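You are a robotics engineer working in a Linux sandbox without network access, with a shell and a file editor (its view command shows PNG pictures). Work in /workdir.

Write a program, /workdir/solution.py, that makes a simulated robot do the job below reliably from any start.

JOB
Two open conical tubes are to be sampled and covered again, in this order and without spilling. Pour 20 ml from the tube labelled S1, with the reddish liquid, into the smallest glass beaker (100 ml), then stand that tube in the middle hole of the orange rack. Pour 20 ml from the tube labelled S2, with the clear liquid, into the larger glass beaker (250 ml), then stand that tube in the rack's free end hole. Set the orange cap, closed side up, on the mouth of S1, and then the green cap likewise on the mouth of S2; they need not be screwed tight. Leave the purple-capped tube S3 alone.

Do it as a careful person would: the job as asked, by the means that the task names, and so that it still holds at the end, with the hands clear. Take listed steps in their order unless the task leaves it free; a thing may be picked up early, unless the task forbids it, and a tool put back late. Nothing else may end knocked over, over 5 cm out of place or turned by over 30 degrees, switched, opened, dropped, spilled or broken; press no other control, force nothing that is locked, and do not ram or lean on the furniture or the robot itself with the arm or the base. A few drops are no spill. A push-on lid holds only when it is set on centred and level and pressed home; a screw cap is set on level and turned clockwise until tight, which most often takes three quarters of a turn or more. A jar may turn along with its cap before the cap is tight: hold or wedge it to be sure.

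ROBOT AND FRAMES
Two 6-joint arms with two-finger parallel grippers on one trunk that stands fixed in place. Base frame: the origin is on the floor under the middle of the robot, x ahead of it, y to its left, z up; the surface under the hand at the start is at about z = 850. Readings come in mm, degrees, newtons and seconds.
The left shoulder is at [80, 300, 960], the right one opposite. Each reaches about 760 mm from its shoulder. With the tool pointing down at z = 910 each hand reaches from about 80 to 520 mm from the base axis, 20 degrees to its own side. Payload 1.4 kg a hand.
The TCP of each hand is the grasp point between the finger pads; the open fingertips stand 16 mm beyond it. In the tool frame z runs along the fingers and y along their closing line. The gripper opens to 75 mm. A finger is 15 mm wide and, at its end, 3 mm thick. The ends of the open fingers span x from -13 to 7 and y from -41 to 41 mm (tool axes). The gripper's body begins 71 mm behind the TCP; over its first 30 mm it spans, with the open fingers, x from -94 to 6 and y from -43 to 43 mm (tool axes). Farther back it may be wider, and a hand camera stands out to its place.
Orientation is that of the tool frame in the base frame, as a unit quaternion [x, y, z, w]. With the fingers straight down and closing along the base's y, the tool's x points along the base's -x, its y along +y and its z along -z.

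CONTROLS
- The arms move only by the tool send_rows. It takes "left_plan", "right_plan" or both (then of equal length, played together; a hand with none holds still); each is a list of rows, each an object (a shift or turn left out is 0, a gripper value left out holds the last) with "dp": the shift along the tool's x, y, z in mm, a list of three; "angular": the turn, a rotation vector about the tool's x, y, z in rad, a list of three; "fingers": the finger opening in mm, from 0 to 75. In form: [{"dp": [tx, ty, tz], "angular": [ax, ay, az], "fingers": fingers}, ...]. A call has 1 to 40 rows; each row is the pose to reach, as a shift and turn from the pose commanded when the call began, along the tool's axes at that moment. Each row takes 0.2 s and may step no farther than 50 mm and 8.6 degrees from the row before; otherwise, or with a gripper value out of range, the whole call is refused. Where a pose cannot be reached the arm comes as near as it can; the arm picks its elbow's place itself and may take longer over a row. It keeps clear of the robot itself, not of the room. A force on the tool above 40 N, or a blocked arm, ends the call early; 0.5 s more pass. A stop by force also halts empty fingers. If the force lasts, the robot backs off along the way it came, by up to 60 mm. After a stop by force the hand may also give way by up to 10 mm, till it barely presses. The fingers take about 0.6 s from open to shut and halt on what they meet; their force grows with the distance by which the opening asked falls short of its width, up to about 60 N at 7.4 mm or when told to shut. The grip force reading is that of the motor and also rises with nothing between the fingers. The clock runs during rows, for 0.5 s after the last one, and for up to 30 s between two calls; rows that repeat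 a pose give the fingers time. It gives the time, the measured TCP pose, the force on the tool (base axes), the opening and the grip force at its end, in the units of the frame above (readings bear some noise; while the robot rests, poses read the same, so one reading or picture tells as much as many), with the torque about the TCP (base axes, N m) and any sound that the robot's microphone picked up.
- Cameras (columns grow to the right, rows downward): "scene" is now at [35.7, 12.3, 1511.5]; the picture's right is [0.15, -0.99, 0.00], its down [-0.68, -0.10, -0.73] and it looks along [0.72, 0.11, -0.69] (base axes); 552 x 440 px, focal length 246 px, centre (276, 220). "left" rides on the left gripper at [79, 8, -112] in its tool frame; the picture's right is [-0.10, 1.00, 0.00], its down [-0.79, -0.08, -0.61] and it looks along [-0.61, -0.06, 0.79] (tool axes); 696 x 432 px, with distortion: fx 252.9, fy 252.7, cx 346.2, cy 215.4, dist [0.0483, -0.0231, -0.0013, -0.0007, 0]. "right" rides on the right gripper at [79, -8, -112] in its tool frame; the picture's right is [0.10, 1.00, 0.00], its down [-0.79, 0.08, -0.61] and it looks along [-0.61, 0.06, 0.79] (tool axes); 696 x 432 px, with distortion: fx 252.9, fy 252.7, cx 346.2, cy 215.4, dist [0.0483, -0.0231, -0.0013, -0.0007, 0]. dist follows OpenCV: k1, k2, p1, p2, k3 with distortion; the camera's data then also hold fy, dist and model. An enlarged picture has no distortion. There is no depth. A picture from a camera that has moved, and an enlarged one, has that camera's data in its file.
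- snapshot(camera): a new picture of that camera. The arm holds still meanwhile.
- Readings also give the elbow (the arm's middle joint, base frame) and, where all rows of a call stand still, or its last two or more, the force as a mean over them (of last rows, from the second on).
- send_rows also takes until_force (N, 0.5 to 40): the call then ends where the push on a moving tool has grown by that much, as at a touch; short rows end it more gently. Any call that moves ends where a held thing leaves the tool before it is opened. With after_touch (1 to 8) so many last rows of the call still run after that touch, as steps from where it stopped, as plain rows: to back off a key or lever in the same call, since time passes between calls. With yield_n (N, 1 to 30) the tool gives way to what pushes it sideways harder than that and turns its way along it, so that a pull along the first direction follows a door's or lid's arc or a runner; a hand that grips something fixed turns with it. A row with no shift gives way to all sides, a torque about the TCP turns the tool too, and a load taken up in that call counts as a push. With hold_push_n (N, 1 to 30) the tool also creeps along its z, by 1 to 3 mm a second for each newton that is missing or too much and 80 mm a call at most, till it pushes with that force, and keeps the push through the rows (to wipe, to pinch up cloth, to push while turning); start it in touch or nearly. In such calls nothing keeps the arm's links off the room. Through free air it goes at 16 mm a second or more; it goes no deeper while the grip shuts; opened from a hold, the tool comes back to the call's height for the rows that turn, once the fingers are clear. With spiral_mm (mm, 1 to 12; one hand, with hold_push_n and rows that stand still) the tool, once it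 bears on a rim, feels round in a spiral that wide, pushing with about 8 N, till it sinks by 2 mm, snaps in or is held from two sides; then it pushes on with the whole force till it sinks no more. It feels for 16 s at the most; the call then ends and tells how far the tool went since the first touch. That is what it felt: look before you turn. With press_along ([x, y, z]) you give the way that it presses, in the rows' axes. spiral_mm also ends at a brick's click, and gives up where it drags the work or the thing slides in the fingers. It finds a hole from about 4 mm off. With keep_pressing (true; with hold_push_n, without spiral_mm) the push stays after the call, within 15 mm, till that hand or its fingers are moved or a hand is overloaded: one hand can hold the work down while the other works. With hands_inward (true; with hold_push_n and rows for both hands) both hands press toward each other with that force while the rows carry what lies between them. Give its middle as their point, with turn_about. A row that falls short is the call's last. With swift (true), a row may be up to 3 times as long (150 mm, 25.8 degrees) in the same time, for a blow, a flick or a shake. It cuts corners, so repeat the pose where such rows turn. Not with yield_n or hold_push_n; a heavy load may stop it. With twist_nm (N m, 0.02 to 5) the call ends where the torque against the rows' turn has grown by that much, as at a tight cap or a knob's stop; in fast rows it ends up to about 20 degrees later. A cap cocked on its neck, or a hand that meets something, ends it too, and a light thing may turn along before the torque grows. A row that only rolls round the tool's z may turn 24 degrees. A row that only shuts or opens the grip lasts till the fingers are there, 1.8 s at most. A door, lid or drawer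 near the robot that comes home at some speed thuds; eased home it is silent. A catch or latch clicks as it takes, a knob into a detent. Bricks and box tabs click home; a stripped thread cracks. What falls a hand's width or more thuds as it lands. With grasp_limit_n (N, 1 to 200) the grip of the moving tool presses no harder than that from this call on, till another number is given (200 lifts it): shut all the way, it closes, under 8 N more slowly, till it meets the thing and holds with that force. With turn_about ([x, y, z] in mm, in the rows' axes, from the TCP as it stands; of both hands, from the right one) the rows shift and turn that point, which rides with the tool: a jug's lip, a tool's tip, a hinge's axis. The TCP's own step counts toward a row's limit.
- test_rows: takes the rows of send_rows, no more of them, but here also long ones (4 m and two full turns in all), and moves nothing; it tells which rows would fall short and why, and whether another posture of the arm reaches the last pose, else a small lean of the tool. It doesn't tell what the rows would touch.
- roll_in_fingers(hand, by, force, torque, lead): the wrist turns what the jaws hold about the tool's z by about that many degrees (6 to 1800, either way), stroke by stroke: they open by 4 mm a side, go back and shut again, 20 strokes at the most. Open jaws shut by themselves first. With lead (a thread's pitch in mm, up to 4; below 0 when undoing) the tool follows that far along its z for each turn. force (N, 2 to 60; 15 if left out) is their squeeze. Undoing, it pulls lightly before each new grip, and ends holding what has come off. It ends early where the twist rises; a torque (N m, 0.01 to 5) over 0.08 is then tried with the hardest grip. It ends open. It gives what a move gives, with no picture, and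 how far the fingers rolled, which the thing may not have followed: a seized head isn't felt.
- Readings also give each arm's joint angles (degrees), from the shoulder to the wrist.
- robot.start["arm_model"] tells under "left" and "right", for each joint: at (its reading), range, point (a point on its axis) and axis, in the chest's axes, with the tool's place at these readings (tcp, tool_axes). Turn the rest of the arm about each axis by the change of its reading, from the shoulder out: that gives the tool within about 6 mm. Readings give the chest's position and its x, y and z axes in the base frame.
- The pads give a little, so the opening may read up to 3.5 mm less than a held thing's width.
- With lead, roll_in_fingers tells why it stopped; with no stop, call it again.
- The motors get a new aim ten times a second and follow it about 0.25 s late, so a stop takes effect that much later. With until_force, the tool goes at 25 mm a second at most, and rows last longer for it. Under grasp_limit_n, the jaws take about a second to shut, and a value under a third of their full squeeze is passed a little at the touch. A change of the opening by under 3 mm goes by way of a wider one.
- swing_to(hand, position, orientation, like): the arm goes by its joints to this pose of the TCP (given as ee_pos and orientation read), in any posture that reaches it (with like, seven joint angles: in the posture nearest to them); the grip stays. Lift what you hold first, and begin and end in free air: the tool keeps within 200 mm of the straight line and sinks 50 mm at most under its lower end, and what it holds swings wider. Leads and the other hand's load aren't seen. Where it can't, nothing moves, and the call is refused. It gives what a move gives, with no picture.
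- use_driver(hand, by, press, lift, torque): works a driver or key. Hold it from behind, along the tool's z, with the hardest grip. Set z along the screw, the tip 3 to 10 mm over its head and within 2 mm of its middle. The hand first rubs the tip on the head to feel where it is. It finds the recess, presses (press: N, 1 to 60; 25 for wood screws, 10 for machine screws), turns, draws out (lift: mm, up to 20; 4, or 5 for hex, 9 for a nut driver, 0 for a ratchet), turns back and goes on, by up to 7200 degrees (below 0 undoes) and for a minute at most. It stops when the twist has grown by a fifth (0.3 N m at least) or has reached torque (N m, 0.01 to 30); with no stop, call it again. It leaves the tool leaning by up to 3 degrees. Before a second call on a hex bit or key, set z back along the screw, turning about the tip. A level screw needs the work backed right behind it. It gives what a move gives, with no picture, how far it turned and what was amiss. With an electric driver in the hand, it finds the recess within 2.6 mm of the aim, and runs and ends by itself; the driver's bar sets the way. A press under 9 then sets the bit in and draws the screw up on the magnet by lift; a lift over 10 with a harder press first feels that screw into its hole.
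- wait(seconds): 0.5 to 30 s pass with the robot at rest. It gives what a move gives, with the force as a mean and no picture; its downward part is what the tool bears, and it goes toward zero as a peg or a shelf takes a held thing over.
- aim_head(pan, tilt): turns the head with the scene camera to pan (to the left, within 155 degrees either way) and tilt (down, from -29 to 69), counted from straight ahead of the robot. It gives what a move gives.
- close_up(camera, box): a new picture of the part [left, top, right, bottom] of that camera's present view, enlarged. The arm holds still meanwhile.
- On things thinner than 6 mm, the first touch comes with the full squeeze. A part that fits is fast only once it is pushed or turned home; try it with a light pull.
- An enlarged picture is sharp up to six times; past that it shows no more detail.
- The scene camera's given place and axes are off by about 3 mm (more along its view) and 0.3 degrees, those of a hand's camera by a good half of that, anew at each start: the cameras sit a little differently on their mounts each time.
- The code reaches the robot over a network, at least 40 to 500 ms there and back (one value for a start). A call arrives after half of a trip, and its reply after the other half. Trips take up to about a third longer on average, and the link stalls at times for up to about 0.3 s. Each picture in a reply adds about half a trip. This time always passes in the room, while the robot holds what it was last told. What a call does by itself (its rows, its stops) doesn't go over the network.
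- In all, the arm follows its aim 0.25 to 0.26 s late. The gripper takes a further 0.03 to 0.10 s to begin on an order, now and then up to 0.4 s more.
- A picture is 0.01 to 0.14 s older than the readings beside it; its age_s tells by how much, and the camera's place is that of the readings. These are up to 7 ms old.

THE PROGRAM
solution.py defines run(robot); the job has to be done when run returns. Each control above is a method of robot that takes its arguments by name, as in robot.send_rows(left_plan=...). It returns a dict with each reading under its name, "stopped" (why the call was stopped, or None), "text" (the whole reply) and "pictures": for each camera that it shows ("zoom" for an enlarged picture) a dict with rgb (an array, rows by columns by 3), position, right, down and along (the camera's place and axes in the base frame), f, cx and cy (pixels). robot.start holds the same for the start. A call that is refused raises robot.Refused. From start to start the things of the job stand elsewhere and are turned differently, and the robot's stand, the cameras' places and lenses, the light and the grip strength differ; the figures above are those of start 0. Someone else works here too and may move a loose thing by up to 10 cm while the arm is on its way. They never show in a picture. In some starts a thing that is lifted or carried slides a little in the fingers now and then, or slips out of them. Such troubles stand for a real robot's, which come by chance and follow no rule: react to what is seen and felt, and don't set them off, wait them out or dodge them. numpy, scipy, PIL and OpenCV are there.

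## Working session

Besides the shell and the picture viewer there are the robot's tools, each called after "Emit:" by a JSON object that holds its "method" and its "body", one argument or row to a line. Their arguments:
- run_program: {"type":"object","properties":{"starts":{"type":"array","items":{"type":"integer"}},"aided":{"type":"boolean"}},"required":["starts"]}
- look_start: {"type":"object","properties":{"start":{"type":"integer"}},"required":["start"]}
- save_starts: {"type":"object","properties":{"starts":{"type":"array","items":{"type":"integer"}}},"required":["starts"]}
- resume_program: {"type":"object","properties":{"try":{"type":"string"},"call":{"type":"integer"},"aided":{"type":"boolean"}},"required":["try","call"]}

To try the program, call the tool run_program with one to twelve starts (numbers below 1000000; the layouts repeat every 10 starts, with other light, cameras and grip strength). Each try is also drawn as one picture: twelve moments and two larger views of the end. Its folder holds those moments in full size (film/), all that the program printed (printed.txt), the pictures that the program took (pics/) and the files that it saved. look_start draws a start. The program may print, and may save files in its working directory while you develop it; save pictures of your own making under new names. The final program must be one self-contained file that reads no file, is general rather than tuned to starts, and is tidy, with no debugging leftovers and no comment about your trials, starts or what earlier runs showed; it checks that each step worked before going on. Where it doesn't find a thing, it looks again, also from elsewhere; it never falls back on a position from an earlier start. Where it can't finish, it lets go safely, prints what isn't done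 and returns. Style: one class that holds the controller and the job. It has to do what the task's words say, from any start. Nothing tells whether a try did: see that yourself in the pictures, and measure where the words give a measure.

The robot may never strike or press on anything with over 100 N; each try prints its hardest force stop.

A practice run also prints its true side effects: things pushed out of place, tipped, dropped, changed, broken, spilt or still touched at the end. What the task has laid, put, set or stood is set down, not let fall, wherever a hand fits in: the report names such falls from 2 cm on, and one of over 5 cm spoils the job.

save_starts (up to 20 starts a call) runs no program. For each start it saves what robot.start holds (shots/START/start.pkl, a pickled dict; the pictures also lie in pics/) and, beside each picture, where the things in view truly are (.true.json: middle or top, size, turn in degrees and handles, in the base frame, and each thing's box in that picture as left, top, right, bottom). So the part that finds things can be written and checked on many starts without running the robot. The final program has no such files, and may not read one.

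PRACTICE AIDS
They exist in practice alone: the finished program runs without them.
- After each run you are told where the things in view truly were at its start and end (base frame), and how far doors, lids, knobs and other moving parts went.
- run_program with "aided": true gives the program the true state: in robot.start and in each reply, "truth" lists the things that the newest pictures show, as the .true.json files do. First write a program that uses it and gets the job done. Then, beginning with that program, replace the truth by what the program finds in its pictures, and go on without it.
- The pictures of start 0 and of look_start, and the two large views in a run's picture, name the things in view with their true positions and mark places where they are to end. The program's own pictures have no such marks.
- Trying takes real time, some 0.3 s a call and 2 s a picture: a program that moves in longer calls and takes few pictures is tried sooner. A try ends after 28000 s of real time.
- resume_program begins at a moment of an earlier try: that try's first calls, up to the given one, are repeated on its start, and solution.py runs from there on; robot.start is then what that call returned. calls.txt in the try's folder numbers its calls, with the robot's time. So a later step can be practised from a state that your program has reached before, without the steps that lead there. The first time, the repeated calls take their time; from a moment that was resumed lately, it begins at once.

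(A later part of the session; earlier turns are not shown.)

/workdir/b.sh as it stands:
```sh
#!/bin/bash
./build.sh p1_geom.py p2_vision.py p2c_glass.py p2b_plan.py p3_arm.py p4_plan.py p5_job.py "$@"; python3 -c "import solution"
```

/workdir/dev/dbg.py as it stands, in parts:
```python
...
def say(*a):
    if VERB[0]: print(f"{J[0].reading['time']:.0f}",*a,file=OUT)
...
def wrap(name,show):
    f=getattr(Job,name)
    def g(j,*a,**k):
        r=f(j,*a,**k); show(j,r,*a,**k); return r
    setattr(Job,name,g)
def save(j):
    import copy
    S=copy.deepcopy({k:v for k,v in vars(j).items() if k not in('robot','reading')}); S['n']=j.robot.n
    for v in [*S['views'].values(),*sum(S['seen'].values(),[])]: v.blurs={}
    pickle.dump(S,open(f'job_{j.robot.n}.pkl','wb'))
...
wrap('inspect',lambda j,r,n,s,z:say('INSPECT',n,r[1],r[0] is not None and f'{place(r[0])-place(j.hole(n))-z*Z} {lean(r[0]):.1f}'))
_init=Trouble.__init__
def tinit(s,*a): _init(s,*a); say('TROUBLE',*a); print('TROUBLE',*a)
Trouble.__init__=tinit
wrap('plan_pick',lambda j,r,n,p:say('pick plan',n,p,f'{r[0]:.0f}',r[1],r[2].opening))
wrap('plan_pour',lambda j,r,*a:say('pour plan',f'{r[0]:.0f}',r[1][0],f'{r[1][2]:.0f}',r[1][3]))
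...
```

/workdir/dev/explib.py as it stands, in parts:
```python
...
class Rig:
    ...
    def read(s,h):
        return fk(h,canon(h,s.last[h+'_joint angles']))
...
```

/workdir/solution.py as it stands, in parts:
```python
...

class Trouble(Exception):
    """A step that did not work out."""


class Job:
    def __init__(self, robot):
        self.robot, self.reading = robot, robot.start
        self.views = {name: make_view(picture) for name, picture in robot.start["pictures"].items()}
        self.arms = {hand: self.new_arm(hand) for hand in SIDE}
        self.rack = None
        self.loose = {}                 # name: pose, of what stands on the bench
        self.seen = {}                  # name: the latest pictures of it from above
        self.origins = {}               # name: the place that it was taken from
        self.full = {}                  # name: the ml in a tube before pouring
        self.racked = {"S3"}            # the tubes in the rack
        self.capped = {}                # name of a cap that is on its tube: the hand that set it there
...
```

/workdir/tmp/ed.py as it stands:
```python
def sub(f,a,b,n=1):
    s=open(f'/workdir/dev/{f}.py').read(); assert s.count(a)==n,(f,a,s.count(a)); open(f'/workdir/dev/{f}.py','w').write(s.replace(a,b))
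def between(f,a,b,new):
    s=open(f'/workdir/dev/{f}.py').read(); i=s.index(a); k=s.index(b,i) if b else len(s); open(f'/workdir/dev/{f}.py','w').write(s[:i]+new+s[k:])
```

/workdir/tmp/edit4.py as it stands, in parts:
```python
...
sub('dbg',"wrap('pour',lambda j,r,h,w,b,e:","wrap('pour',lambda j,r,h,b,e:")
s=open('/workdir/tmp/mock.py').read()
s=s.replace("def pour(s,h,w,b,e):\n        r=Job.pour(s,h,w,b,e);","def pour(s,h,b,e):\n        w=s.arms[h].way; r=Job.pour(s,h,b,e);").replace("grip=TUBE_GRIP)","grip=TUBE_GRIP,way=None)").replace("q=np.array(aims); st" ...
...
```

View /workdir/runs/040_start107/film.png

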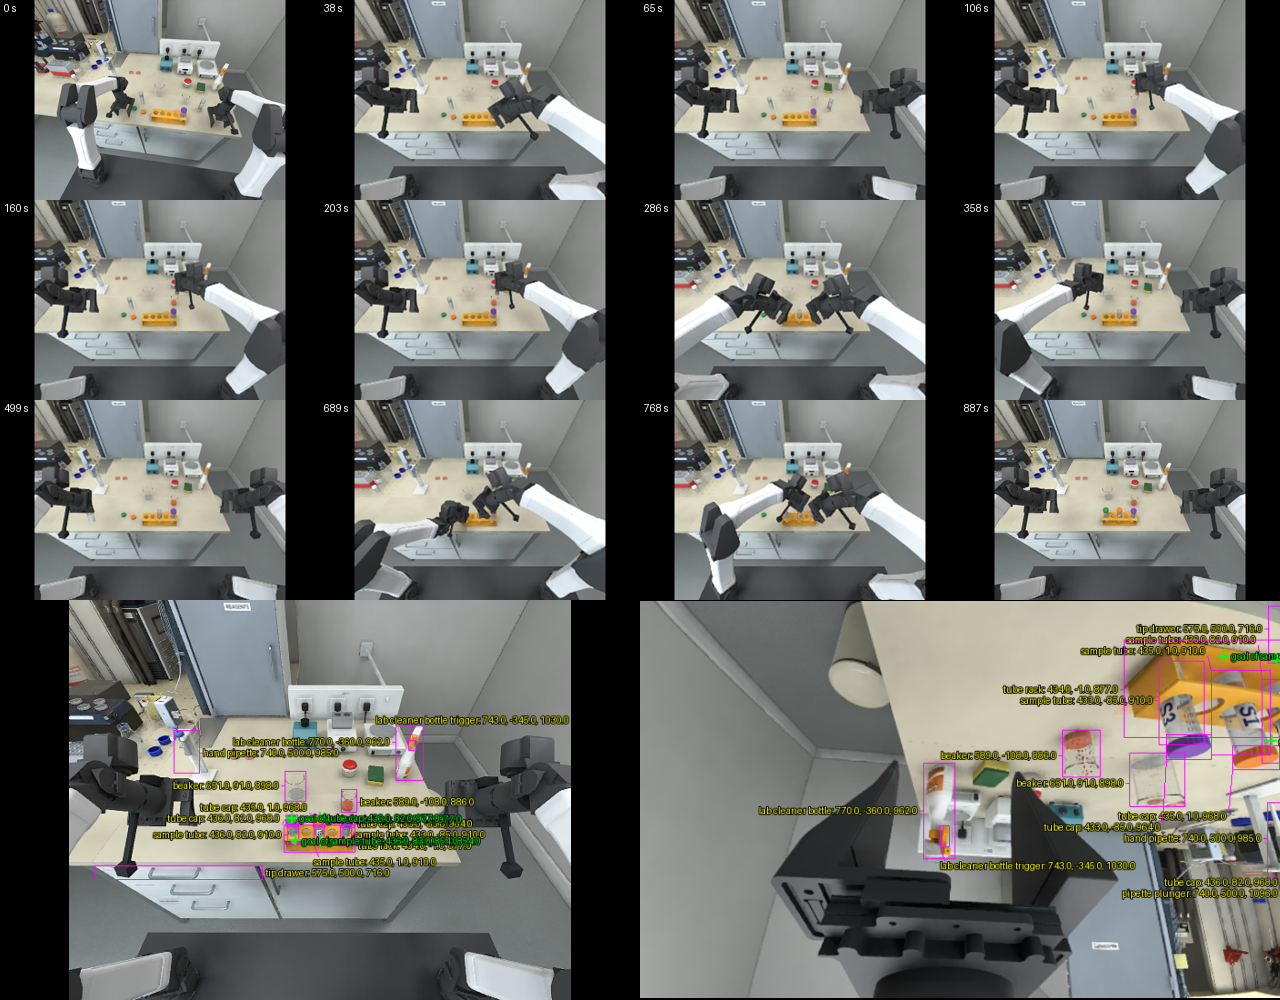

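```bash
cd /workdir && grep -n "Trouble" tmp/mock.py | cut -c1-160; cat build.sh; python3 - <<'EOF'
import sys,glob; sys.path.insert(0,'tmp')
from ed import *
sub('p3_arm','''class Trouble(Exception):
    """A step that did not work out."""


class Job:
''','''class Job:
    """The robot's controller and the job. A step that does not work out raises RuntimeError and is begun again."""

''')
for f in glob.glob('dev/p[345]*.py')+['tmp/mock.py']:
    s=open(f).read(); open(f,'w').write(s.replace('Trouble','RuntimeError'))
between('dbg','_init=Trouble.__init__',"wrap('plan_pick'",'''import builtins
def print(*a,**k):
    builtins.print(*a,**k)
    if not k: say('SAID',*a)
''')
EOF
./b.sh dbg.py && rm -f log.txt && ./b.sh && awk 'length>120' solution.py; grep -c "^class " solution.py; grep -nE "open\(|pickle|truth|TODO|debug|import " solution.py; wc -l solution.py; python3 -m pyflakes solution.py 2>&1 | head; python3 tmp/mock.py 0 10 2>&1 | tail -12
```

```text
#!/bin/bash
cd /workdir/dev; cat "$@" > ../solution.py
1
8:from types import SimpleNamespace
10:import cv2
11:import numpy as np
12:from scipy.ndimage import gaussian_filter1d
13:from scipy.spatial.transform import Rotation
14:from scipy.stats import theilslopes
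1456 solution.py
python3.13: No module named pyflakes
0  ok r-56/38/15 l-56/38/15 {}
1  ok r48/38/15 l-56/38/15 {}
2  ok r-56/38/15 l-56/38/15 {}
3  ok r-56/38/15 l-56/38/15 {}
4  ok r-48/38/15 l-56/38/15 {}
5  ok r-56/38/15 l-56/38/15 {}
6  ok r-56/38/15 l-56/38/15 {}
7  ok r-56/38/15 l-56/38/15 {}
8  ok r48/38/15 l56/38/15 {}
9  ok r48/38/15 l-56/38/15 {}
bad 0
```

```bash
cd /workdir && cp -r dev old/dev_041 && cp solution.py old/solution_041.py && md5sum solution.py && tail -5 solution.py
```

```text
844f8b634744456fa8f363a0bffd5427  solution.py
            print(f"Stopped: {trouble}. Not done: {'; '.join(step[0] for step in steps)}.")


def run(robot):
    Job(robot).run()
```

Emit:
{"method": "run_program", "body": {
  "starts": [110,111,112,113,114,115,116,117,118,119],
  "aided": false
}}

```text
start 110: the program ran to its end; ended at 781 s after 455 calls; force stops 0; side effects: none; picture: runs/041_start110/film.png
truly, at the start (base frame, mm): sample tube middle [608.0, -211.0, 906.0], turned -131.0 degrees; beaker middle [658.0, -113.0, 886.0], turned 34.0 degrees; tube rack hole 3 top [430.0, -50.0, 854.0], turned -90.0 degrees; sample tube middle [548.0, 138.0, 906.0], turned -178.0 degrees; beaker middle [541.0, 11.0, 898.0], turned -131.0 degrees; tube rack hole 1 top [430.0, 34.0, 854.0], turned -90.0 degrees; tube cap middle [460.0, 130.0, 856.0], turned -90.0 degrees; tube cap middle [480.0, 200.0, 856.0], turned -90.0 degrees; sample tube middle [430.0, -134.0, 910.0], turned -90.0 degrees; tube cap middle [430.0, -134.0, 964.0], turned -90.0 degrees; tube rack middle [430.0, -50.0, 877.0], turned -90.0 degrees; tip drawer middle [575.0, 450.0, 716.0], slid to 0.0 (shut 0.0, open 380.0); sponge middle [750.0, -290.0, 866.0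]; lab cleaner bottle trigger middle [743.0, -395.0, 1030.0], turned to -0.0 degrees (shut 0.0, open 20.0); pipette stand middle [740.0, 450.0, 959.0], turned -90.0 degrees; hand pipette middle [740.0, 450.0, 985.0], turned -90.0 degrees
truly, at the end (base frame, mm): sample tube middle [428.0, -51.0, 912.0], turned -122.0 degrees; beaker middle [658.0, -113.0, 886.0], turned 34.0 degrees; tube rack hole 3 top [432.0, -50.0, 854.0], turned -90.0 degrees; sample tube middle [432.0, 33.0, 910.0], turned 179.0 degrees; beaker middle [541.0, 11.0, 898.0], turned -131.0 degrees; tube rack hole 1 top [432.0, 34.0, 854.0], turned -90.0 degrees; tube cap middle [466.0, 127.0, 856.0], turned -40.0 degrees; tube cap middle [480.0, 200.0, 856.0], turned -90.0 degrees; tube cap middle [431.0, -134.0, 964.0], turned -90.0 degrees; sample tube middle [431.0, -134.0, 910.0], turned -90.0 degrees; tube rack middle [432.0, -50.0, 877.0], turned -90.0 degrees; pipette plunger middle [740.0, 450.0, 1096.0], slid to -0.0 (shut 0.0, open 14.0); lab cleaner bottle trigger middle [743.0, -395.0, 1030.0], turned to -0.0 degrees (shut 0.0, open 20.0); hand pipette middle [740.0, 450.0, 985.0], turned -90.0 degrees; tip drawer middle [575.0, 450.0, 716.0], slid to 0.0 (shut 0.0, open 380.0); pipette stand middle [740.0, 450.0, 959.0], turned -90.0 degrees
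truly, parts that move: tip drawer slides from 0 (shut) to 380 (open) mm: 0 at the start, 0 to 0 on the way, 0 at the end; lab cleaner bottle trigger turns from 0 (shut) to 20 (open) degrees: -0 at the start, -0 to -0 on the way, -0 at the end; dial turns from 0 (shut) to 355 (open) degrees: 0 at the start, 0 to 0 on the way, 0 at the end; pipette plunger slides from 0 (shut) to 14 (open) mm: -0 at the start, -0 to -0 on the way, -0 at the end; heater switch turns from 0 (shut) to 24 (open) degrees: -0 at the start, -0 to -0 on the way, -0 at the end; heater dial turns from 0 (shut) to 140 (open) degrees: 0 at the start, 0 to 0 on the way, 0 at the end; vortex speed dial turns from 0 (shut) to 120 (open) degrees: 0 at the start, 0 to 0 on the way, 0 at the end; vortex switch turns from 0 (shut) to 24 (open) degrees: -0 at the start, -0 to -0 on the way, -0 at the end
Once more, since the tube slides in the fingers.
20.6 ml of S1 are in the small beaker.
23.1 ml of S2 are in the large beaker.
Once more, since the tube slides in the fingers.
Once more, since the orange cap does not go onto S1.
Once more, since the orange cap does not go onto S1.
Once more, since the orange cap does not go onto S1.
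Once more, since the orange cap does not go onto S1.
Once more, since the orange cap does not go onto S1.
Stopped: the orange cap does not go onto S1. Not done: set the orange cap on S1; set the green cap on S2; make sure that S1 has stayed covered.

start 111: the program ran to its end; ended at 701 s after 406 calls; force stops 0; side effects: none; picture: runs/041_start111/film.png
truly, at the start (base frame, mm): sample tube middle [504.0, -146.0, 906.0], turned -13.0 degrees; beaker middle [588.0, -86.0, 886.0], turned -41.0 degrees; tube rack hole 3 top [430.0, 0.0, 854.0], turned -90.0 degrees; sample tube middle [623.0, 158.0, 906.0], turned 54.0 degrees; beaker middle [555.0, 37.0, 898.0], turned 23.0 degrees; tube rack hole 1 top [430.0, 84.0, 854.0], turned -90.0 degrees; tube cap middle [460.0, 180.0, 856.0], turned -90.0 degrees; tube cap middle [480.0, 250.0, 856.0], turned -90.0 degrees; sample tube middle [430.0, -84.0, 910.0], turned -90.0 degrees; tube cap middle [430.0, -84.0, 964.0], turned -90.0 degrees; tube rack middle [430.0, 0.0, 877.0], turned -90.0 degrees; tip drawer middle [575.0, 500.0, 716.0], slid to 0.0 (shut 0.0, open 380.0); sponge middle [750.0, -240.0, 866.0]; lab cleaner bottle trigger middle [743.0, -345.0, 1030.0], turned to -0.0 degrees (shut 0.0, open 20.0); lab cleaner bottle middle [770.0, -360.0, 962.0], turned -30.0 degrees; pipette stand middle [740.0, 500.0, 959.0], turned -90.0 degrees
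truly, at the end (base frame, mm): sample tube middle [435.0, -1.0, 910.0], turned -69.0 degrees; beaker middle [588.0, -86.0, 886.0], turned -41.0 degrees; tube rack hole 3 top [436.0, -2.0, 854.0], turned -92.0 degrees; sample tube middle [438.0, 82.0, 910.0], turned 45.0 degrees; beaker middle [555.0, 37.0, 898.0], turned 23.0 degrees; tube rack hole 1 top [438.0, 82.0, 854.0], turned -92.0 degrees; tube cap middle [435.0, -1.0, 968.0], turned -59.0 degrees; tube cap middle [438.0, 82.0, 968.0], turned -112.0 degrees; tube cap middle [433.0, -85.0, 964.0], turned -92.0 degrees; sample tube middle [433.0, -85.0, 910.0], turned -92.0 degrees; tube rack middle [436.0, -2.0, 877.0], turned -92.0 degrees; lab cleaner bottle trigger middle [743.0, -345.0, 1030.0], turned to -0.0 degrees (shut 0.0, open 20.0); pipette plunger middle [740.0, 500.0, 1096.0], slid to -0.0 (shut 0.0, open 14.0); hand pipette middle [740.0, 500.0, 985.0], turned -90.0 degrees; tip drawer middle [575.0, 500.0, 716.0], slid to 0.0 (shut 0.0, open 380.0)
truly, parts that move: tip drawer slides from 0 (shut) to 380 (open) mm: 0 at the start, 0 to 0 on the way, 0 at the end; lab cleaner bottle trigger turns from 0 (shut) to 20 (open) degrees: -0 at the start, -0 to -0 on the way, -0 at the end; dial turns from 0 (shut) to 355 (open) degrees: 0 at the start, 0 to 0 on the way, 0 at the end; pipette plunger slides from 0 (shut) to 14 (open) mm: -0 at the start, -0 to -0 on the way, -0 at the end; vortex switch turns from 0 (shut) to 24 (open) degrees: -0 at the start, -0 to -0 on the way, -0 at the end; vortex speed dial turns from 0 (shut) to 120 (open) degrees: 0 at the start, 0 to 0 on the way, 0 at the end; heater switch turns from 0 (shut) to 24 (open) degrees: -0 at the start, -0 to -0 on the way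, -0 at the end; tube drawer slides from 0 (shut) to 380 (open) mm: 0 at the start, 0 to 0 on the way, 0 at the end
19.1 ml of S1 are in the small beaker.
19.2 ml of S2 are in the large beaker.
Both tubes are sampled, in the rack and covered.

start 112: the program ran to its end; ended at 803 s after 416 calls; force stops 0; side effects: none; picture: runs/041_start112/film.png
truly, at the start (base frame, mm): sample tube middle [599.0, -274.0, 906.0], turned -150.0 degrees; beaker middle [618.0, -115.0, 886.0], turned 157.0 degrees; sample tube middle [463.0, 99.0, 906.0], turned 27.0 degrees; beaker middle [489.0, 10.0, 898.0], turned -69.0 degrees; tube rack hole 1 top [380.0, 34.0, 854.0], turned -90.0 degrees; tube cap middle [410.0, 130.0, 856.0], turned -90.0 degrees; tube cap middle [430.0, 200.0, 856.0], turned -90.0 degrees; sample tube middle [380.0, -134.0, 910.0], turned -90.0 degrees; tube cap middle [380.0, -134.0, 964.0], turned -90.0 degrees; tube rack middle [380.0, -50.0, 877.0], turned -90.0 degrees; tip drawer middle [525.0, 450.0, 716.0], slid to 0.0 (shut 0.0, open 380.0); sponge middle [700.0, -290.0, 866.0]; pipette stand middle [690.0, 450.0, 959.0], turned -90.0 degrees; lab cleaner bottle trigger middle [693.0, -395.0, 1030.0], turned to -0.0 degrees (shut 0.0, open 20.0); lab cleaner bottle middle [720.0, -410.0, 962.0], turned -30.0 degrees; hand pipette middle [690.0, 450.0, 985.0], turned -90.0 degrees
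truly, at the end (base frame, mm): sample tube middle [388.0, -50.0, 910.0], turned -122.0 degrees; beaker middle [618.0, -115.0, 886.0], turned 157.0 degrees; tube rack hole 3 top [387.0, -51.0, 854.0], turned -91.0 degrees; sample tube middle [389.0, 31.0, 910.0], turned 37.0 degrees; beaker middle [489.0, 10.0, 898.0], turned -69.0 degrees; tube rack hole 1 top [389.0, 33.0, 854.0], turned -91.0 degrees; tube cap middle [388.0, -50.0, 968.0], turned -74.0 degrees; tube cap middle [389.0, 31.0, 968.0], turned -114.0 degrees; tube cap middle [385.0, -135.0, 964.0], turned -92.0 degrees; sample tube middle [385.0, -135.0, 910.0], turned -92.0 degrees; tube rack middle [387.0, -51.0, 877.0], turned -91.0 degrees; lab cleaner bottle trigger middle [693.0, -395.0, 1030.0], turned to -0.0 degrees (shut 0.0, open 20.0); pipette plunger middle [690.0, 450.0, 1096.0], slid to -0.0 (shut 0.0, open 14.0); hand pipette middle [690.0, 450.0, 985.0], turned -90.0 degrees; pipette stand middle [690.0, 450.0, 959.0], turned -90.0 degrees; sponge middle [700.0, -290.0, 866.0]
truly, parts that move: tip drawer slides from 0 (shut) to 380 (open) mm: 0 at the start, 0 to 0 on the way, 0 at the end; lab cleaner bottle trigger turns from 0 (shut) to 20 (open) degrees: -0 at the start, -0 to -0 on the way, -0 at the end; dial turns from 0 (shut) to 355 (open) degrees: 0 at the start, 0 to 0 on the way, 0 at the end; pipette plunger slides from 0 (shut) to 14 (open) mm: -0 at the start, -0 to -0 on the way, -0 at the end; balance switch turns from 0 (shut) to 24 (open) degrees: -0 at the start, -0 to -0 on the way, -0 at the end; heater switch turns from 0 (shut) to 24 (open) degrees: -0 at the start, -0 to -0 on the way, -0 at the end; heater dial turns from 0 (shut) to 140 (open) degrees: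 0 at the start, 0 to 0 on the way, 0 at the end
20.3 ml of S1 are in the small beaker.
20.9 ml of S2 are in the large beaker.
Both tubes are sampled, in the rack and covered.

start 113: the program ran to its end; ended at 663 s after 411 calls; force stops 0; side effects: none; picture: runs/041_start113/film.png
truly, at the start (base frame, mm): sample tube middle [509.0, -277.0, 906.0], turned 148.0 degrees; beaker middle [666.0, -135.0, 886.0], turned 155.0 degrees; tube rack hole 3 top [430.0, -50.0, 854.0], turned -90.0 degrees; sample tube middle [594.0, 124.0, 906.0], turned 96.0 degrees; beaker middle [563.0, 28.0, 898.0], turned 140.0 degrees; tube rack hole 1 top [430.0, 34.0, 854.0], turned -90.0 degrees; tube cap middle [460.0, 130.0, 856.0], turned -90.0 degrees; tube cap middle [480.0, 200.0, 856.0], turned -90.0 degrees; sample tube middle [430.0, -134.0, 910.0], turned -90.0 degrees; tube cap middle [430.0, -134.0, 964.0], turned -90.0 degrees; tube rack middle [430.0, -50.0, 877.0], turned -90.0 degrees; tip drawer middle [575.0, 450.0, 716.0], slid to 0.0 (shut 0.0, open 380.0); pipette stand middle [740.0, 450.0, 959.0], turned -90.0 degrees; hand pipette middle [740.0, 450.0, 985.0], turned -90.0 degrees; tube drawer middle [571.0, 450.0, 539.0], slid to 0.0 (shut 0.0, open 380.0); pipette plunger middle [740.0, 450.0, 1096.0], slid to -0.0 (shut 0.0, open 14.0)
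truly, at the end (base frame, mm): sample tube middle [433.0, -50.0, 910.0], turned 162.0 degrees; beaker middle [666.0, -135.0, 886.0], turned 155.0 degrees; tube rack hole 3 top [432.0, -51.0, 854.0], turned -91.0 degrees; sample tube middle [435.0, 31.0, 910.0], turned 115.0 degrees; beaker middle [536.0, -19.0, 898.0], turned 142.0 degrees; tube rack hole 1 top [434.0, 33.0, 854.0], turned -91.0 degrees; tube cap middle [433.0, -50.0, 968.0], turned -63.0 degrees; tube cap middle [435.0, 31.0, 968.0], turned -112.0 degrees; tube cap middle [431.0, -135.0, 964.0], turned -91.0 degrees; sample tube middle [431.0, -135.0, 910.0], turned -91.0 degrees; tube rack middle [432.0, -51.0, 877.0], turned -91.0 degrees; lab cleaner bottle trigger middle [743.0, -395.0, 1030.0], turned to -0.0 degrees (shut 0.0, open 20.0); pipette plunger middle [740.0, 450.0, 1096.0], slid to -0.0 (shut 0.0, open 14.0); hand pipette middle [740.0, 450.0, 985.0], turned -90.0 degrees; tip drawer middle [575.0, 450.0, 716.0], slid to 0.0 (shut 0.0, open 380.0); pipette stand middle [740.0, 450.0, 959.0], turned -90.0 degrees
truly, parts that move: tip drawer slides from 0 (shut) to 380 (open) mm: 0 at the start, 0 to 0 on the way, 0 at the end; tube drawer slides from 0 (shut) to 380 (open) mm: 0 at the start, 0 to 0 on the way, 0 at the end; pipette plunger slides from 0 (shut) to 14 (open) mm: -0 at the start, -0 to -0 on the way, -0 at the end; lab cleaner bottle trigger turns from 0 (shut) to 20 (open) degrees: -0 at the start, -0 to -0 on the way, -0 at the end; dial turns from 0 (shut) to 355 (open) degrees: 0 at the start, 0 to 0 on the way, 0 at the end; heater switch turns from 0 (shut) to 24 (open) degrees: -0 at the start, -0 to -0 on the way, -0 at the end; heater dial turns from 0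 (shut) to 140 (open) degrees: 0 at the start, 0 to 0 on the way, 0 at the end; vortex speed dial turns from 0 (shut) to 120 (open) degrees: 0 at the start, 0 to 0 on the way, 0 at the end
20.3 ml of S1 are in the small beaker.
18.9 ml of S2 are in the large beaker.
Both tubes are sampled, in the rack and covered.

start 114: the program ran to its end; ended at 694 s after 404 calls; force stops 0; side effects: none; picture: runs/041_start114/film.png
truly, at the start (base frame, mm): sample tube middle [563.0, -251.0, 906.0], turned -30.0 degrees; beaker middle [461.0, -235.0, 886.0], turned 64.0 degrees; tube rack hole 3 top [380.0, -50.0, 854.0], turned -90.0 degrees; sample tube middle [496.0, 83.0, 906.0], turned -119.0 degrees; beaker middle [542.0, -28.0, 898.0], turned -7.0 degrees; tube rack hole 1 top [380.0, 34.0, 854.0], turned -90.0 degrees; tube cap middle [410.0, 130.0, 856.0], turned -90.0 degrees; tube cap middle [430.0, 200.0, 856.0], turned -90.0 degrees; sample tube middle [380.0, -134.0, 910.0], turned -90.0 degrees; tube cap middle [380.0, -134.0, 964.0], turned -90.0 degrees; tube rack middle [380.0, -50.0, 877.0], turned -90.0 degrees; tip drawer middle [525.0, 450.0, 716.0], slid to 0.0 (shut 0.0, open 380.0); pipette stand middle [690.0, 450.0, 959.0], turned -90.0 degrees; hand pipette middle [690.0, 450.0, 985.0], turned -90.0 degrees; pipette plunger middle [690.0, 450.0, 1096.0], slid to -0.0 (shut 0.0, open 14.0); sponge middle [700.0, -290.0, 866.0]
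truly, at the end (base frame, mm): sample tube middle [384.0, -49.0, 910.0], turned -23.0 degrees; beaker middle [461.0, -235.0, 886.0], turned 64.0 degrees; tube rack hole 3 top [385.0, -51.0, 854.0], turned -91.0 degrees; sample tube middle [387.0, 32.0, 910.0], turned -131.0 degrees; beaker middle [542.0, -28.0, 898.0], turned -7.0 degrees; tube rack hole 1 top [386.0, 33.0, 854.0], turned -91.0 degrees; tube cap middle [384.0, -49.0, 968.0], turned -68.0 degrees; tube cap middle [387.0, 32.0, 968.0], turned -115.0 degrees; tube cap middle [383.0, -135.0, 964.0], turned -91.0 degrees; sample tube middle [383.0, -135.0, 910.0], turned -91.0 degrees; lab cleaner bottle trigger middle [693.0, -395.0, 1030.0], turned to -0.0 degrees (shut 0.0, open 20.0); tube rack middle [385.0, -51.0, 877.0], turned -91.0 degrees; pipette plunger middle [690.0, 450.0, 1096.0], slid to -0.0 (shut 0.0, open 14.0); hand pipette middle [690.0, 450.0, 985.0], turned -90.0 degrees; pipette stand middle [690.0, 450.0, 959.0], turned -90.0 degrees; lab cleaner bottle middle [720.0, -410.0, 962.0], turned -30.0 degrees
truly, parts that move: tip drawer slides from 0 (shut) to 380 (open) mm: 0 at the start, 0 to 0 on the way, 0 at the end; pipette plunger slides from 0 (shut) to 14 (open) mm: -0 at the start, -0 to -0 on the way, -0 at the end; lab cleaner bottle trigger turns from 0 (shut) to 20 (open) degrees: -0 at the start, -0 to -0 on the way, -0 at the end; dial turns from 0 (shut) to 355 (open) degrees: 0 at the start, 0 to 0 on the way, 0 at the end; vortex speed dial turns from 0 (shut) to 120 (open) degrees: 0 at the start, 0 to 0 on the way, 0 at the end; heater switch turns from 0 (shut) to 24 (open) degrees: -0 at the start, -0 to -0 on the way, -0 at the end
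19.6 ml of S1 are in the small beaker.
20.8 ml of S2 are in the large beaker.
Both tubes are sampled, in the rack and covered.

start 115: the program ran to its end; ended at 699 s after 374 calls; force stops 0; side effects: none; picture: runs/041_start115/film.png
truly, at the start (base frame, mm): sample tube middle [488.0, -225.0, 906.0], turned 49.0 degrees; beaker middle [651.0, -93.0, 886.0], turned 39.0 degrees; tube rack hole 3 top [430.0, 50.0, 854.0], turned -90.0 degrees; sample tube middle [642.0, 151.0, 906.0], turned -173.0 degrees; beaker middle [546.0, 86.0, 898.0], turned 39.0 degrees; tube rack hole 1 top [430.0, 134.0, 854.0], turned -90.0 degrees; tube cap middle [460.0, 230.0, 856.0], turned -90.0 degrees; tube cap middle [480.0, 300.0, 856.0], turned -90.0 degrees; tube rack middle [430.0, 50.0, 877.0], turned -90.0 degrees; sample tube middle [430.0, -34.0, 910.0], turned -90.0 degrees; tube cap middle [430.0, -34.0, 964.0], turned -90.0 degrees; tip drawer middle [575.0, 550.0, 716.0], slid to 0.0 (shut 0.0, open 380.0); pipette stand middle [740.0, 550.0, 959.0], turned -90.0 degrees; hand pipette middle [740.0, 550.0, 985.0], turned -90.0 degrees
truly, at the end (base frame, mm): sample tube middle [433.0, 49.0, 910.0], turned 51.0 degrees; beaker middle [651.0, -93.0, 886.0], turned 39.0 degrees; tube rack hole 3 top [435.0, 49.0, 854.0], turned -91.0 degrees; sample tube middle [438.0, 132.0, 910.0], turned -145.0 degrees; beaker middle [546.0, 86.0, 898.0], turned 39.0 degrees; tube rack hole 1 top [436.0, 133.0, 854.0], turned -91.0 degrees; tube cap middle [433.0, 49.0, 968.0], turned -56.0 degrees; tube cap middle [438.0, 132.0, 968.0], turned -114.0 degrees; tube cap middle [433.0, -36.0, 964.0], turned -91.0 degrees; sample tube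 middle [433.0, -36.0, 910.0], turned -91.0 degrees; tube rack middle [435.0, 49.0, 877.0], turned -91.0 degrees; lab cleaner bottle trigger middle [743.0, -295.0, 1030.0], turned to -0.0 degrees (shut 0.0, open 20.0); lab cleaner bottle middle [770.0, -310.0, 962.0], turned -30.0 degrees; pipette plunger middle [740.0, 550.0, 1096.0], slid to -0.0 (shut 0.0, open 14.0); hand pipette middle [740.0, 550.0, 985.0], turned -90.0 degrees
truly, parts that move: tip drawer slides from 0 (shut) to 380 (open) mm: 0 at the start, 0 to 0 on the way, 0 at the end; lab cleaner bottle trigger turns from 0 (shut) to 20 (open) degrees: -0 at the start, -0 to -0 on the way, -0 at the end; pipette plunger slides from 0 (shut) to 14 (open) mm: -0 at the start, -0 to -0 on the way, -0 at the end; dial turns from 0 (shut) to 355 (open) degrees: 0 at the start, 0 to 0 on the way, 0 at the end; heater dial turns from 0 (shut) to 140 (open) degrees: 0 at the start, 0 to 0 on the way, 0 at the end; vortex switch turns from 0 (shut) to 24 (open) degrees: -0 at the start, -0 to -0 on the way, -0 at the end; vortex speed dial turns from 0 (shut) to 120 (open) degrees: 0 at the start, 0 to 0 on the way, 0 at the end; heater switch turns from 0 (shut) to 24 (open) degrees: -0 at the start, -0 to -0 on the way, -0 at the end
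19.5 ml of S1 are in the small beaker.
20.0 ml of S2 are in the large beaker.
Both tubes are sampled, in the rack and covered.

start 116: the program ran to its end; ended at 597 s after 393 calls; force stops 0; side effects: none; picture: runs/041_start116/film.png
truly, at the start (base frame, mm): sample tube middle [483.0, -123.0, 906.0], turned -26.0 degrees; beaker middle [631.0, -116.0, 886.0], turned -65.0 degrees; tube rack hole 3 top [430.0, 50.0, 854.0], turned -90.0 degrees; sample tube middle [530.0, 113.0, 906.0], turned 170.0 degrees; beaker middle [658.0, 185.0, 898.0], turned 34.0 degrees; tube rack hole 1 top [430.0, 134.0, 854.0], turned -90.0 degrees; tube cap middle [460.0, 230.0, 856.0], turned -90.0 degrees; tube cap middle [480.0, 300.0, 856.0], turned -90.0 degrees; tube rack middle [430.0, 50.0, 877.0], turned -90.0 degrees; sample tube middle [430.0, -34.0, 910.0], turned -90.0 degrees; tube cap middle [430.0, -34.0, 964.0], turned -90.0 degrees; tip drawer middle [575.0, 550.0, 716.0], slid to 0.0 (shut 0.0, open 380.0); sponge middle [750.0, -190.0, 866.0]; lab cleaner bottle trigger middle [743.0, -295.0, 1030.0], turned to -0.0 degrees (shut 0.0, open 20.0); lab cleaner bottle middle [770.0, -310.0, 962.0], turned -30.0 degrees; pipette stand middle [740.0, 550.0, 959.0], turned -90.0 degrees
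truly, at the end (base frame, mm): sample tube middle [433.0, 50.0, 910.0], turned -29.0 degrees; beaker middle [631.0, -116.0, 886.0], turned -65.0 degrees; tube rack hole 3 top [433.0, 49.0, 854.0], turned -91.0 degrees; sample tube middle [433.0, 132.0, 910.0], turned -175.0 degrees; beaker middle [658.0, 185.0, 898.0], turned 34.0 degrees; tube rack hole 1 top [435.0, 133.0, 854.0], turned -91.0 degrees; tube cap middle [433.0, 50.0, 968.0], turned -57.0 degrees; tube cap middle [433.0, 132.0, 968.0], turned -113.0 degrees; tube cap middle [432.0, -35.0, 964.0], turned -91.0 degrees; sample tube middle [432.0, -35.0, 910.0], turned -91.0 degrees; tube rack middle [433.0, 49.0, 877.0], turned -91.0 degrees; lab cleaner bottle trigger middle [743.0, -295.0, 1030.0], turned to -0.0 degrees (shut 0.0, open 20.0); pipette plunger middle [740.0, 550.0, 1096.0], slid to -0.0 (shut 0.0, open 14.0); hand pipette middle [740.0, 550.0, 985.0], turned -90.0 degrees
truly, parts that move: tip drawer slides from 0 (shut) to 380 (open) mm: 0 at the start, 0 to 0 on the way, 0 at the end; lab cleaner bottle trigger turns from 0 (shut) to 20 (open) degrees: -0 at the start, -0 to -0 on the way, -0 at the end; dial turns from 0 (shut) to 355 (open) degrees: 0 at the start, 0 to 0 on the way, 0 at the end; pipette plunger slides from 0 (shut) to 14 (open) mm: -0 at the start, -0 to -0 on the way, -0 at the end; heater switch turns from 0 (shut) to 24 (open) degrees: -0 at the start, -0 to -0 on the way, -0 at the end; vortex switch turns from 0 (shut) to 24 (open) degrees: -0 at the start, -0 to -0 on the way, -0 at the end; vortex speed dial turns from 0 (shut) to 120 (open) degrees: 0 at the start, 0 to 0 on the way, 0 at the end; tube drawer slides from 0 (shut) to 380 (open) mm: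 0 at the start, 0 to 0 on the way, 0 at the end
20.1 ml of S1 are in the small beaker.
19.2 ml of S2 are in the large beaker.
Both tubes are sampled, in the rack and covered.

start 117: the program ran to its end; ended at 646 s after 404 calls; force stops 0; side effects: none; picture: runs/041_start117/film.png
truly, at the start (base frame, mm): sample tube middle [531.0, -212.0, 906.0], turned 173.0 degrees; beaker middle [589.0, -108.0, 886.0], turned -177.0 degrees; tube rack hole 3 top [430.0, 0.0, 854.0], turned -90.0 degrees; sample tube middle [541.0, 204.0, 906.0], turned -24.0 degrees; beaker middle [651.0, 91.0, 898.0], turned -77.0 degrees; tube rack hole 1 top [430.0, 84.0, 854.0], turned -90.0 degrees; tube cap middle [460.0, 180.0, 856.0], turned -90.0 degrees; tube cap middle [480.0, 250.0, 856.0], turned -90.0 degrees; sample tube middle [430.0, -84.0, 910.0], turned -90.0 degrees; tube cap middle [430.0, -84.0, 964.0], turned -90.0 degrees; tube rack middle [430.0, 0.0, 877.0], turned -90.0 degrees; tip drawer middle [575.0, 500.0, 716.0], slid to 0.0 (shut 0.0, open 380.0); sponge middle [750.0, -240.0, 866.0]; lab cleaner bottle trigger middle [743.0, -345.0, 1030.0], turned to -0.0 degrees (shut 0.0, open 20.0); lab cleaner bottle middle [770.0, -360.0, 962.0], turned -30.0 degrees; pipette stand middle [740.0, 500.0, 959.0], turned -90.0 degrees
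truly, at the end (base frame, mm): sample tube middle [435.0, -1.0, 910.0], turned -174.0 degrees; beaker middle [589.0, -108.0, 886.0], turned -177.0 degrees; tube rack hole 3 top [436.0, -2.0, 854.0], turned -92.0 degrees; sample tube middle [438.0, 81.0, 910.0], turned -45.0 degrees; beaker middle [651.0, 91.0, 898.0], turned -77.0 degrees; tube rack hole 1 top [439.0, 82.0, 854.0], turned -92.0 degrees; tube cap middle [435.0, -1.0, 968.0], turned -59.0 degrees; tube cap middle [438.0, 81.0, 968.0], turned -114.0 degrees; tube cap middle [434.0, -86.0, 964.0], turned -92.0 degrees; sample tube middle [434.0, -86.0, 910.0], turned -92.0 degrees; lab cleaner bottle trigger middle [743.0, -345.0, 1030.0], turned to -0.0 degrees (shut 0.0, open 20.0); tube rack middle [436.0, -2.0, 877.0], turned -92.0 degrees; pipette plunger middle [740.0, 500.0, 1096.0], slid to -0.0 (shut 0.0, open 14.0); hand pipette middle [740.0, 500.0, 985.0], turned -90.0 degrees; tip drawer middle [575.0, 500.0, 716.0], slid to 0.0 (shut 0.0, open 380.0); lab cleaner bottle middle [770.0, -360.0, 962.0], turned -30.0 degrees
truly, parts that move: tip drawer slides from 0 (shut) to 380 (open) mm: 0 at the start, 0 to 0 on the way, 0 at the end; lab cleaner bottle trigger turns from 0 (shut) to 20 (open) degrees: -0 at the start, -0 to -0 on the way, -0 at the end; dial turns from 0 (shut) to 355 (open) degrees: 0 at the start, 0 to 0 on the way, 0 at the end; pipette plunger slides from 0 (shut) to 14 (open) mm: -0 at the start, -0 to -0 on the way, -0 at the end; vortex switch turns from 0 (shut) to 24 (open) degrees: -0 at the start, -0 to -0 on the way, -0 at the end; vortex speed dial turns from 0 (shut) to 120 (open) degrees: 0 at the start, 0 to 0 on the way, 0 at the end; tube drawer slides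 from 0 (shut) to 380 (open) mm: 0 at the start, 0 to 0 on the way, 0 at the end
19.5 ml of S1 are in the small beaker.
19.4 ml of S2 are in the large beaker.
Both tubes are sampled, in the rack and covered.

start 118: the program ran to its end; ended at 663 s after 419 calls; force stops 0; side effects: none; picture: runs/041_start118/film.png
truly, at the start (base frame, mm): sample tube middle [606.0, -105.0, 906.0], turned -58.0 degrees; beaker middle [518.0, -110.0, 886.0], turned 108.0 degrees; tube rack hole 3 top [430.0, 50.0, 854.0], turned -90.0 degrees; sample tube middle [545.0, 182.0, 906.0], turned 98.0 degrees; beaker middle [537.0, 71.0, 898.0], turned 24.0 degrees; tube rack hole 1 top [430.0, 134.0, 854.0], turned -90.0 degrees; tube cap middle [460.0, 230.0, 856.0], turned -90.0 degrees; tube cap middle [480.0, 300.0, 856.0], turned -90.0 degrees; tube rack middle [430.0, 50.0, 877.0], turned -90.0 degrees; sample tube middle [430.0, -34.0, 910.0], turned -90.0 degrees; tube cap middle [430.0, -34.0, 964.0], turned -90.0 degrees; tip drawer middle [575.0, 550.0, 716.0], slid to 0.0 (shut 0.0, open 380.0); sponge middle [750.0, -190.0, 866.0]; lab cleaner bottle trigger middle [743.0, -295.0, 1030.0], turned to -0.0 degrees (shut 0.0, open 20.0); lab cleaner bottle middle [770.0, -310.0, 962.0], turned -30.0 degrees; pipette stand middle [740.0, 550.0, 959.0], turned -90.0 degrees
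truly, at the end (base frame, mm): sample tube middle [434.0, 51.0, 910.0], turned -53.0 degrees; beaker middle [518.0, -110.0, 886.0], turned 108.0 degrees; tube rack hole 3 top [435.0, 50.0, 854.0], turned -90.0 degrees; sample tube middle [434.0, 135.0, 911.0], turned 60.0 degrees; beaker middle [537.0, 71.0, 898.0], turned 24.0 degrees; tube rack hole 1 top [435.0, 134.0, 854.0], turned -90.0 degrees; tube cap middle [434.0, 51.0, 968.0], turned -60.0 degrees; tube cap middle [435.0, 135.0, 969.0], turned -113.0 degrees; tube cap middle [433.0, -33.0, 964.0], turned -91.0 degrees; sample tube middle [433.0, -33.0, 910.0], turned -91.0 degrees; tube rack middle [435.0, 50.0, 877.0], turned -90.0 degrees; lab cleaner bottle trigger middle [743.0, -295.0, 1030.0], turned to -0.0 degrees (shut 0.0, open 20.0); pipette plunger middle [740.0, 550.0, 1096.0], slid to -0.0 (shut 0.0, open 14.0)
truly, parts that move: tip drawer slides from 0 (shut) to 380 (open) mm: 0 at the start, 0 to 0 on the way, 0 at the end; lab cleaner bottle trigger turns from 0 (shut) to 20 (open) degrees: -0 at the start, -0 to -0 on the way, -0 at the end; dial turns from 0 (shut) to 355 (open) degrees: 0 at the start, 0 to 0 on the way, 0 at the end; pipette plunger slides from 0 (shut) to 14 (open) mm: -0 at the start, -0 to -0 on the way, -0 at the end; vortex switch turns from 0 (shut) to 24 (open) degrees: -0 at the start, -0 to -0 on the way, -0 at the end; heater switch turns from 0 (shut) to 24 (open) degrees: -0 at the start, -0 to -0 on the way, -0 at the end; vortex speed dial turns from 0 (shut) to 120 (open) degrees: 0 at the start, 0 to 0 on the way, 0 at the end; tube drawer slides from 0 (shut) to 380 (open) mm: 0 at the start, 0 to 0 on the way, 0 at the end
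19.1 ml of S1 are in the small beaker.
22.1 ml of S2 are in the large beaker.
Both tubes are sampled, in the rack and covered.

start 119: the program ran to its end; ended at 743 s after 410 calls; force stops 0; side effects: none; picture: runs/041_start119/film.png
truly, at the start (base frame, mm): sample tube middle [525.0, -283.0, 906.0], turned 69.0 degrees; beaker middle [481.0, -207.0, 886.0], turned -80.0 degrees; tube rack hole 3 top [430.0, 0.0, 854.0], turned -90.0 degrees; sample tube middle [636.0, 156.0, 906.0], turned 80.0 degrees; beaker middle [588.0, 59.0, 898.0], turned 151.0 degrees; tube rack hole 1 top [430.0, 84.0, 854.0], turned -90.0 degrees; tube cap middle [460.0, 180.0, 856.0], turned -90.0 degrees; tube cap middle [480.0, 250.0, 856.0], turned -90.0 degrees; tube rack middle [430.0, 0.0, 877.0], turned -90.0 degrees; tip drawer middle [575.0, 500.0, 716.0], slid to 0.0 (shut 0.0, open 380.0); sample tube middle [430.0, -84.0, 910.0], turned -90.0 degrees; tube cap middle [430.0, -84.0, 964.0], turned -90.0 degrees; pipette stand middle [740.0, 500.0, 959.0], turned -90.0 degrees; hand pipette middle [740.0, 500.0, 985.0], turned -90.0 degrees; tube drawer middle [571.0, 500.0, 539.0], slid to 0.0 (shut 0.0, open 380.0)
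truly, at the end (base frame, mm): sample tube middle [435.0, -1.0, 910.0], turned 26.0 degrees; beaker middle [481.0, -207.0, 886.0], turned -80.0 degrees; tube rack hole 3 top [435.0, -3.0, 854.0], turned -91.0 degrees; sample tube middle [436.0, 81.0, 910.0], turned 80.0 degrees; beaker middle [588.0, 59.0, 898.0], turned 151.0 degrees; tube rack hole 1 top [436.0, 81.0, 854.0], turned -91.0 degrees; tube cap middle [435.0, -1.0, 968.0], turned -65.0 degrees; tube cap middle [436.0, 81.0, 968.0], turned -113.0 degrees; tube cap middle [433.0, -86.0, 964.0], turned -91.0 degrees; sample tube middle [433.0, -86.0, 910.0], turned -91.0 degrees; lab cleaner bottle trigger middle [743.0, -345.0, 1030.0], turned to -0.0 degrees (shut 0.0, open 20.0); tube rack middle [435.0, -3.0, 877.0], turned -91.0 degrees; pipette plunger middle [740.0, 500.0, 1096.0], slid to -0.0 (shut 0.0, open 14.0); hand pipette middle [740.0, 500.0, 985.0], turned -90.0 degrees; tip drawer middle [575.0, 500.0, 716.0], slid to 0.0 (shut 0.0, open 380.0); lab cleaner bottle middle [770.0, -360.0, 962.0], turned -30.0 degrees
truly, parts that move: tip drawer slides from 0 (shut) to 380 (open) mm: 0 at the start, 0 to 0 on the way, 0 at the end; tube drawer slides from 0 (shut) to 380 (open) mm: 0 at the start, 0 to 0 on the way, 0 at the end; pipette plunger slides from 0 (shut) to 14 (open) mm: -0 at the start, -0 to -0 on the way, -0 at the end; lab cleaner bottle trigger turns from 0 (shut) to 20 (open) degrees: -0 at the start, -0 to -0 on the way, -0 at the end; dial turns from 0 (shut) to 355 (open) degrees: 0 at the start, 0 to 0 on the way, 0 at the end; vortex switch turns from 0 (shut) to 24 (open) degrees: -0 at the start, -0 to -0 on the way, -0 at the end; vortex speed dial turns from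 0 (shut) to 120 (open) degrees: 0 at the start, 0 to 0 on the way, 0 at the end; heater switch turns from 0 (shut) to 24 (open) degrees: -0 at the start, -0 to -0 on the way, -0 at the end
21.3 ml of S1 are in the small beaker.
19.8 ml of S2 are in the large beaker.
Both tubes are sampled, in the rack and covered.
```

```bash
cd /workdir && ls runs/041_start110 && ls runs/041_start110/pics | grep png | tr '\n' ' ' | sed 's/\.png//g' | cut -c1-2600; echo; sed -n '1,3p' runs/041_start110/calls.txt | cut -c1-200
```

```text
calls.txt
film
film.png
pics
printed.txt
solution.py
000_left 000_right 000_scene 007_scene 008_zoom 010_left 013_left 015_left 018_left 020_left 023_left 025_zoom 028_right 030_right 033_right 035_right 038_right 040_right 043_zoom 044_zoom 045_zoom 046_zoom 047_zoom 048_zoom 049_zoom 050_zoom 051_zoom 053_zoom 054_zoom 058_zoom 062_zoom 071_zoom 073_zoom 076_zoom 078_zoom 079_zoom 080_zoom 081_zoom 082_zoom 096_zoom 097_zoom 098_zoom 099_zoom 100_zoom 102_zoom 103_zoom 104_zoom 105_zoom 106_zoom 110_zoom 113_zoom 122_zoom 124_zoom 127_zoom 129_zoom 130_zoom 131_zoom 132_zoom 133_zoom 137_zoom 146_zoom 148_zoom 150_zoom 154_zoom 160_zoom 162_zoom 164_zoom 165_zoom 166_zoom 167_zoom 168_zoom 169_zoom 174_left 175_zoom 176_right 177_zoom 182_left 183_zoom 184_right 185_zoom 198_zoom 201_left 202_zoom 203_right 204_zoom 208_zoom 209_zoom 210_zoom 211_zoom 212_zoom 213_zoom 216_zoom 219_zoom 227_zoom 229_zoom 232_zoom 234_zoom 235_zoom 236_zoom 237_zoom 238_zoom 239_zoom 242_zoom 250_zoom 253_zoom 255_zoom 257_zoom 258_zoom 259_zoom 260_zoom 261_zoom 262_zoom 265_zoom 273_zoom 275_zoom 278_zoom 280_zoom 281_zoom 282_zoom 283_zoom 284_zoom 285_zoom 288_zoom 296_zoom 298_zoom 300_zoom 304_zoom 309_zoom 311_zoom 313_zoom 314_zoom 315_zoom 316_zoom 317_zoom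 319_zoom 330_zoom 331_zoom 332_zoom 334_zoom 335_zoom 336_zoom 337_zoom 338_zoom 339_zoom 340_zoom 341_zoom 342_zoom 345_zoom 348_zoom 356_zoom 357_zoom 358_zoom 359_zoom 360_zoom 364_left 365_zoom 366_right 367_zoom 370_left 371_zoom 372_right 373_zoom 385_zoom 388_left 389_zoom 390_right 391_zoom 395_zoom 396_zoom 397_zoom 398_zoom 399_zoom 400_zoom 403_zoom 406_zoom 408_zoom 418_left 419_zoom 420_right 421_zoom 424_zoom 425_zoom 426_zoom 427_zoom 428_zoom 432_left 433_zoom 434_right 435_zoom 438_zoom 439_zoom 440_zoom 441_zoom 442_zoom 447_left 448_zoom 449_right 450_zoom 453_zoom 454_zoom 455_zoom 456_zoom 457_zoom 461_left 462_zoom 463_right 464_zoom 467_zoom 468_zoom 469_zoom 470_zoom 471_zoom 476_left 477_zoom 478_right 479_zoom 482_zoom 483_zoom 484_zoom 485_zoom 486_zoom 490_left 491_zoom 492_right 493_zoom 

1 1.9 s send_rows
2 4.4 s send_rows
3 6.3 s send_rows
```

```bash
cd /workdir && cat > tmp/mont.py <<'EOF'
import sys,glob
from PIL import Image,ImageDraw
d,n,sc=sys.argv[1],int(sys.argv[2]),float(sys.argv[3]); ims=[]
for k in sys.argv[4:]:
    f=glob.glob(f'/workdir/runs/{d}/pics/{int(k):03d}_*.png')[0]; im=Image.open(f).convert('RGB')
    if im.size[0]!=552 or im.size[1]!=440: im=im.rotate(180)
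    im=im.resize((int(im.size[0]*sc),int(im.size[1]*sc))); ImageDraw.Draw(im).text((3,3),k,fill=(255,255,0)); ims.append(im)
w,h=max(i.size[0] for i in ims),max(i.size[1] for i in ims)
M=Image.new('RGB',(w*n,h*((len(ims)+n-1)//n)))
for i,im in enumerate(ims): M.paste(im,(i%n*w,i//n*h))
M.save('/workdir/tmp/m.png')
EOF
python3 tmp/mont.py 041_start110 2 0.9 183 185 202 204 419 421; sed -n '150,205p' runs/041_start110/calls.txt | tr '\n' ';' | cut -c1-1500
```

```text
150 257.2 s send_rows;151 258.3 s send_rows;152 259.4 s send_rows;153 259.6 s snapshot;154 259.9 s close_up;155 260.2 s snapshot;156 260.6 s close_up;157 263.6 s send_rows;158 265.9 s send_rows;159 269.1 s send_rows;160 272.1 s send_rows;161 273.8 s send_rows;162 275.5 s send_rows;163 277.2 s send_rows;164 281.5 s send_rows;165 285.0 s send_rows;166 288.1 s send_rows;167 288.3 s close_up;168 292.7 s send_rows;169 296.1 s send_rows;170 296.2 s snapshot;171 296.6 s close_up;172 296.9 s snapshot;173 297.3 s close_up;174 300.5 s send_rows;175 303.4 s send_rows;176 303.8 s close_up;177 304.1 s close_up;178 304.4 s close_up;179 304.7 s close_up;180 305.8 s close_up;181 306.7 s close_up;182 310.1 s send_rows;183 312.2 s send_rows;184 312.4 s close_up;185 315.0 s send_rows;186 318.5 s send_rows;187 318.7 s close_up;188 320.0 s send_rows;189 321.9 s send_rows;190 323.4 s send_rows;191 325.5 s send_rows;192 329.2 s send_rows;193 332.5 s send_rows;194 332.7 s close_up;195 334.9 s send_rows;196 335.1 s close_up;197 337.5 s send_rows;198 337.7 s close_up;199 340.7 s send_rows;200 340.9 s close_up;201 341.3 s close_up;202 341.6 s close_up;203 341.8 s close_up;204 342.7 s close_up;205 343.5 s close_up;
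```

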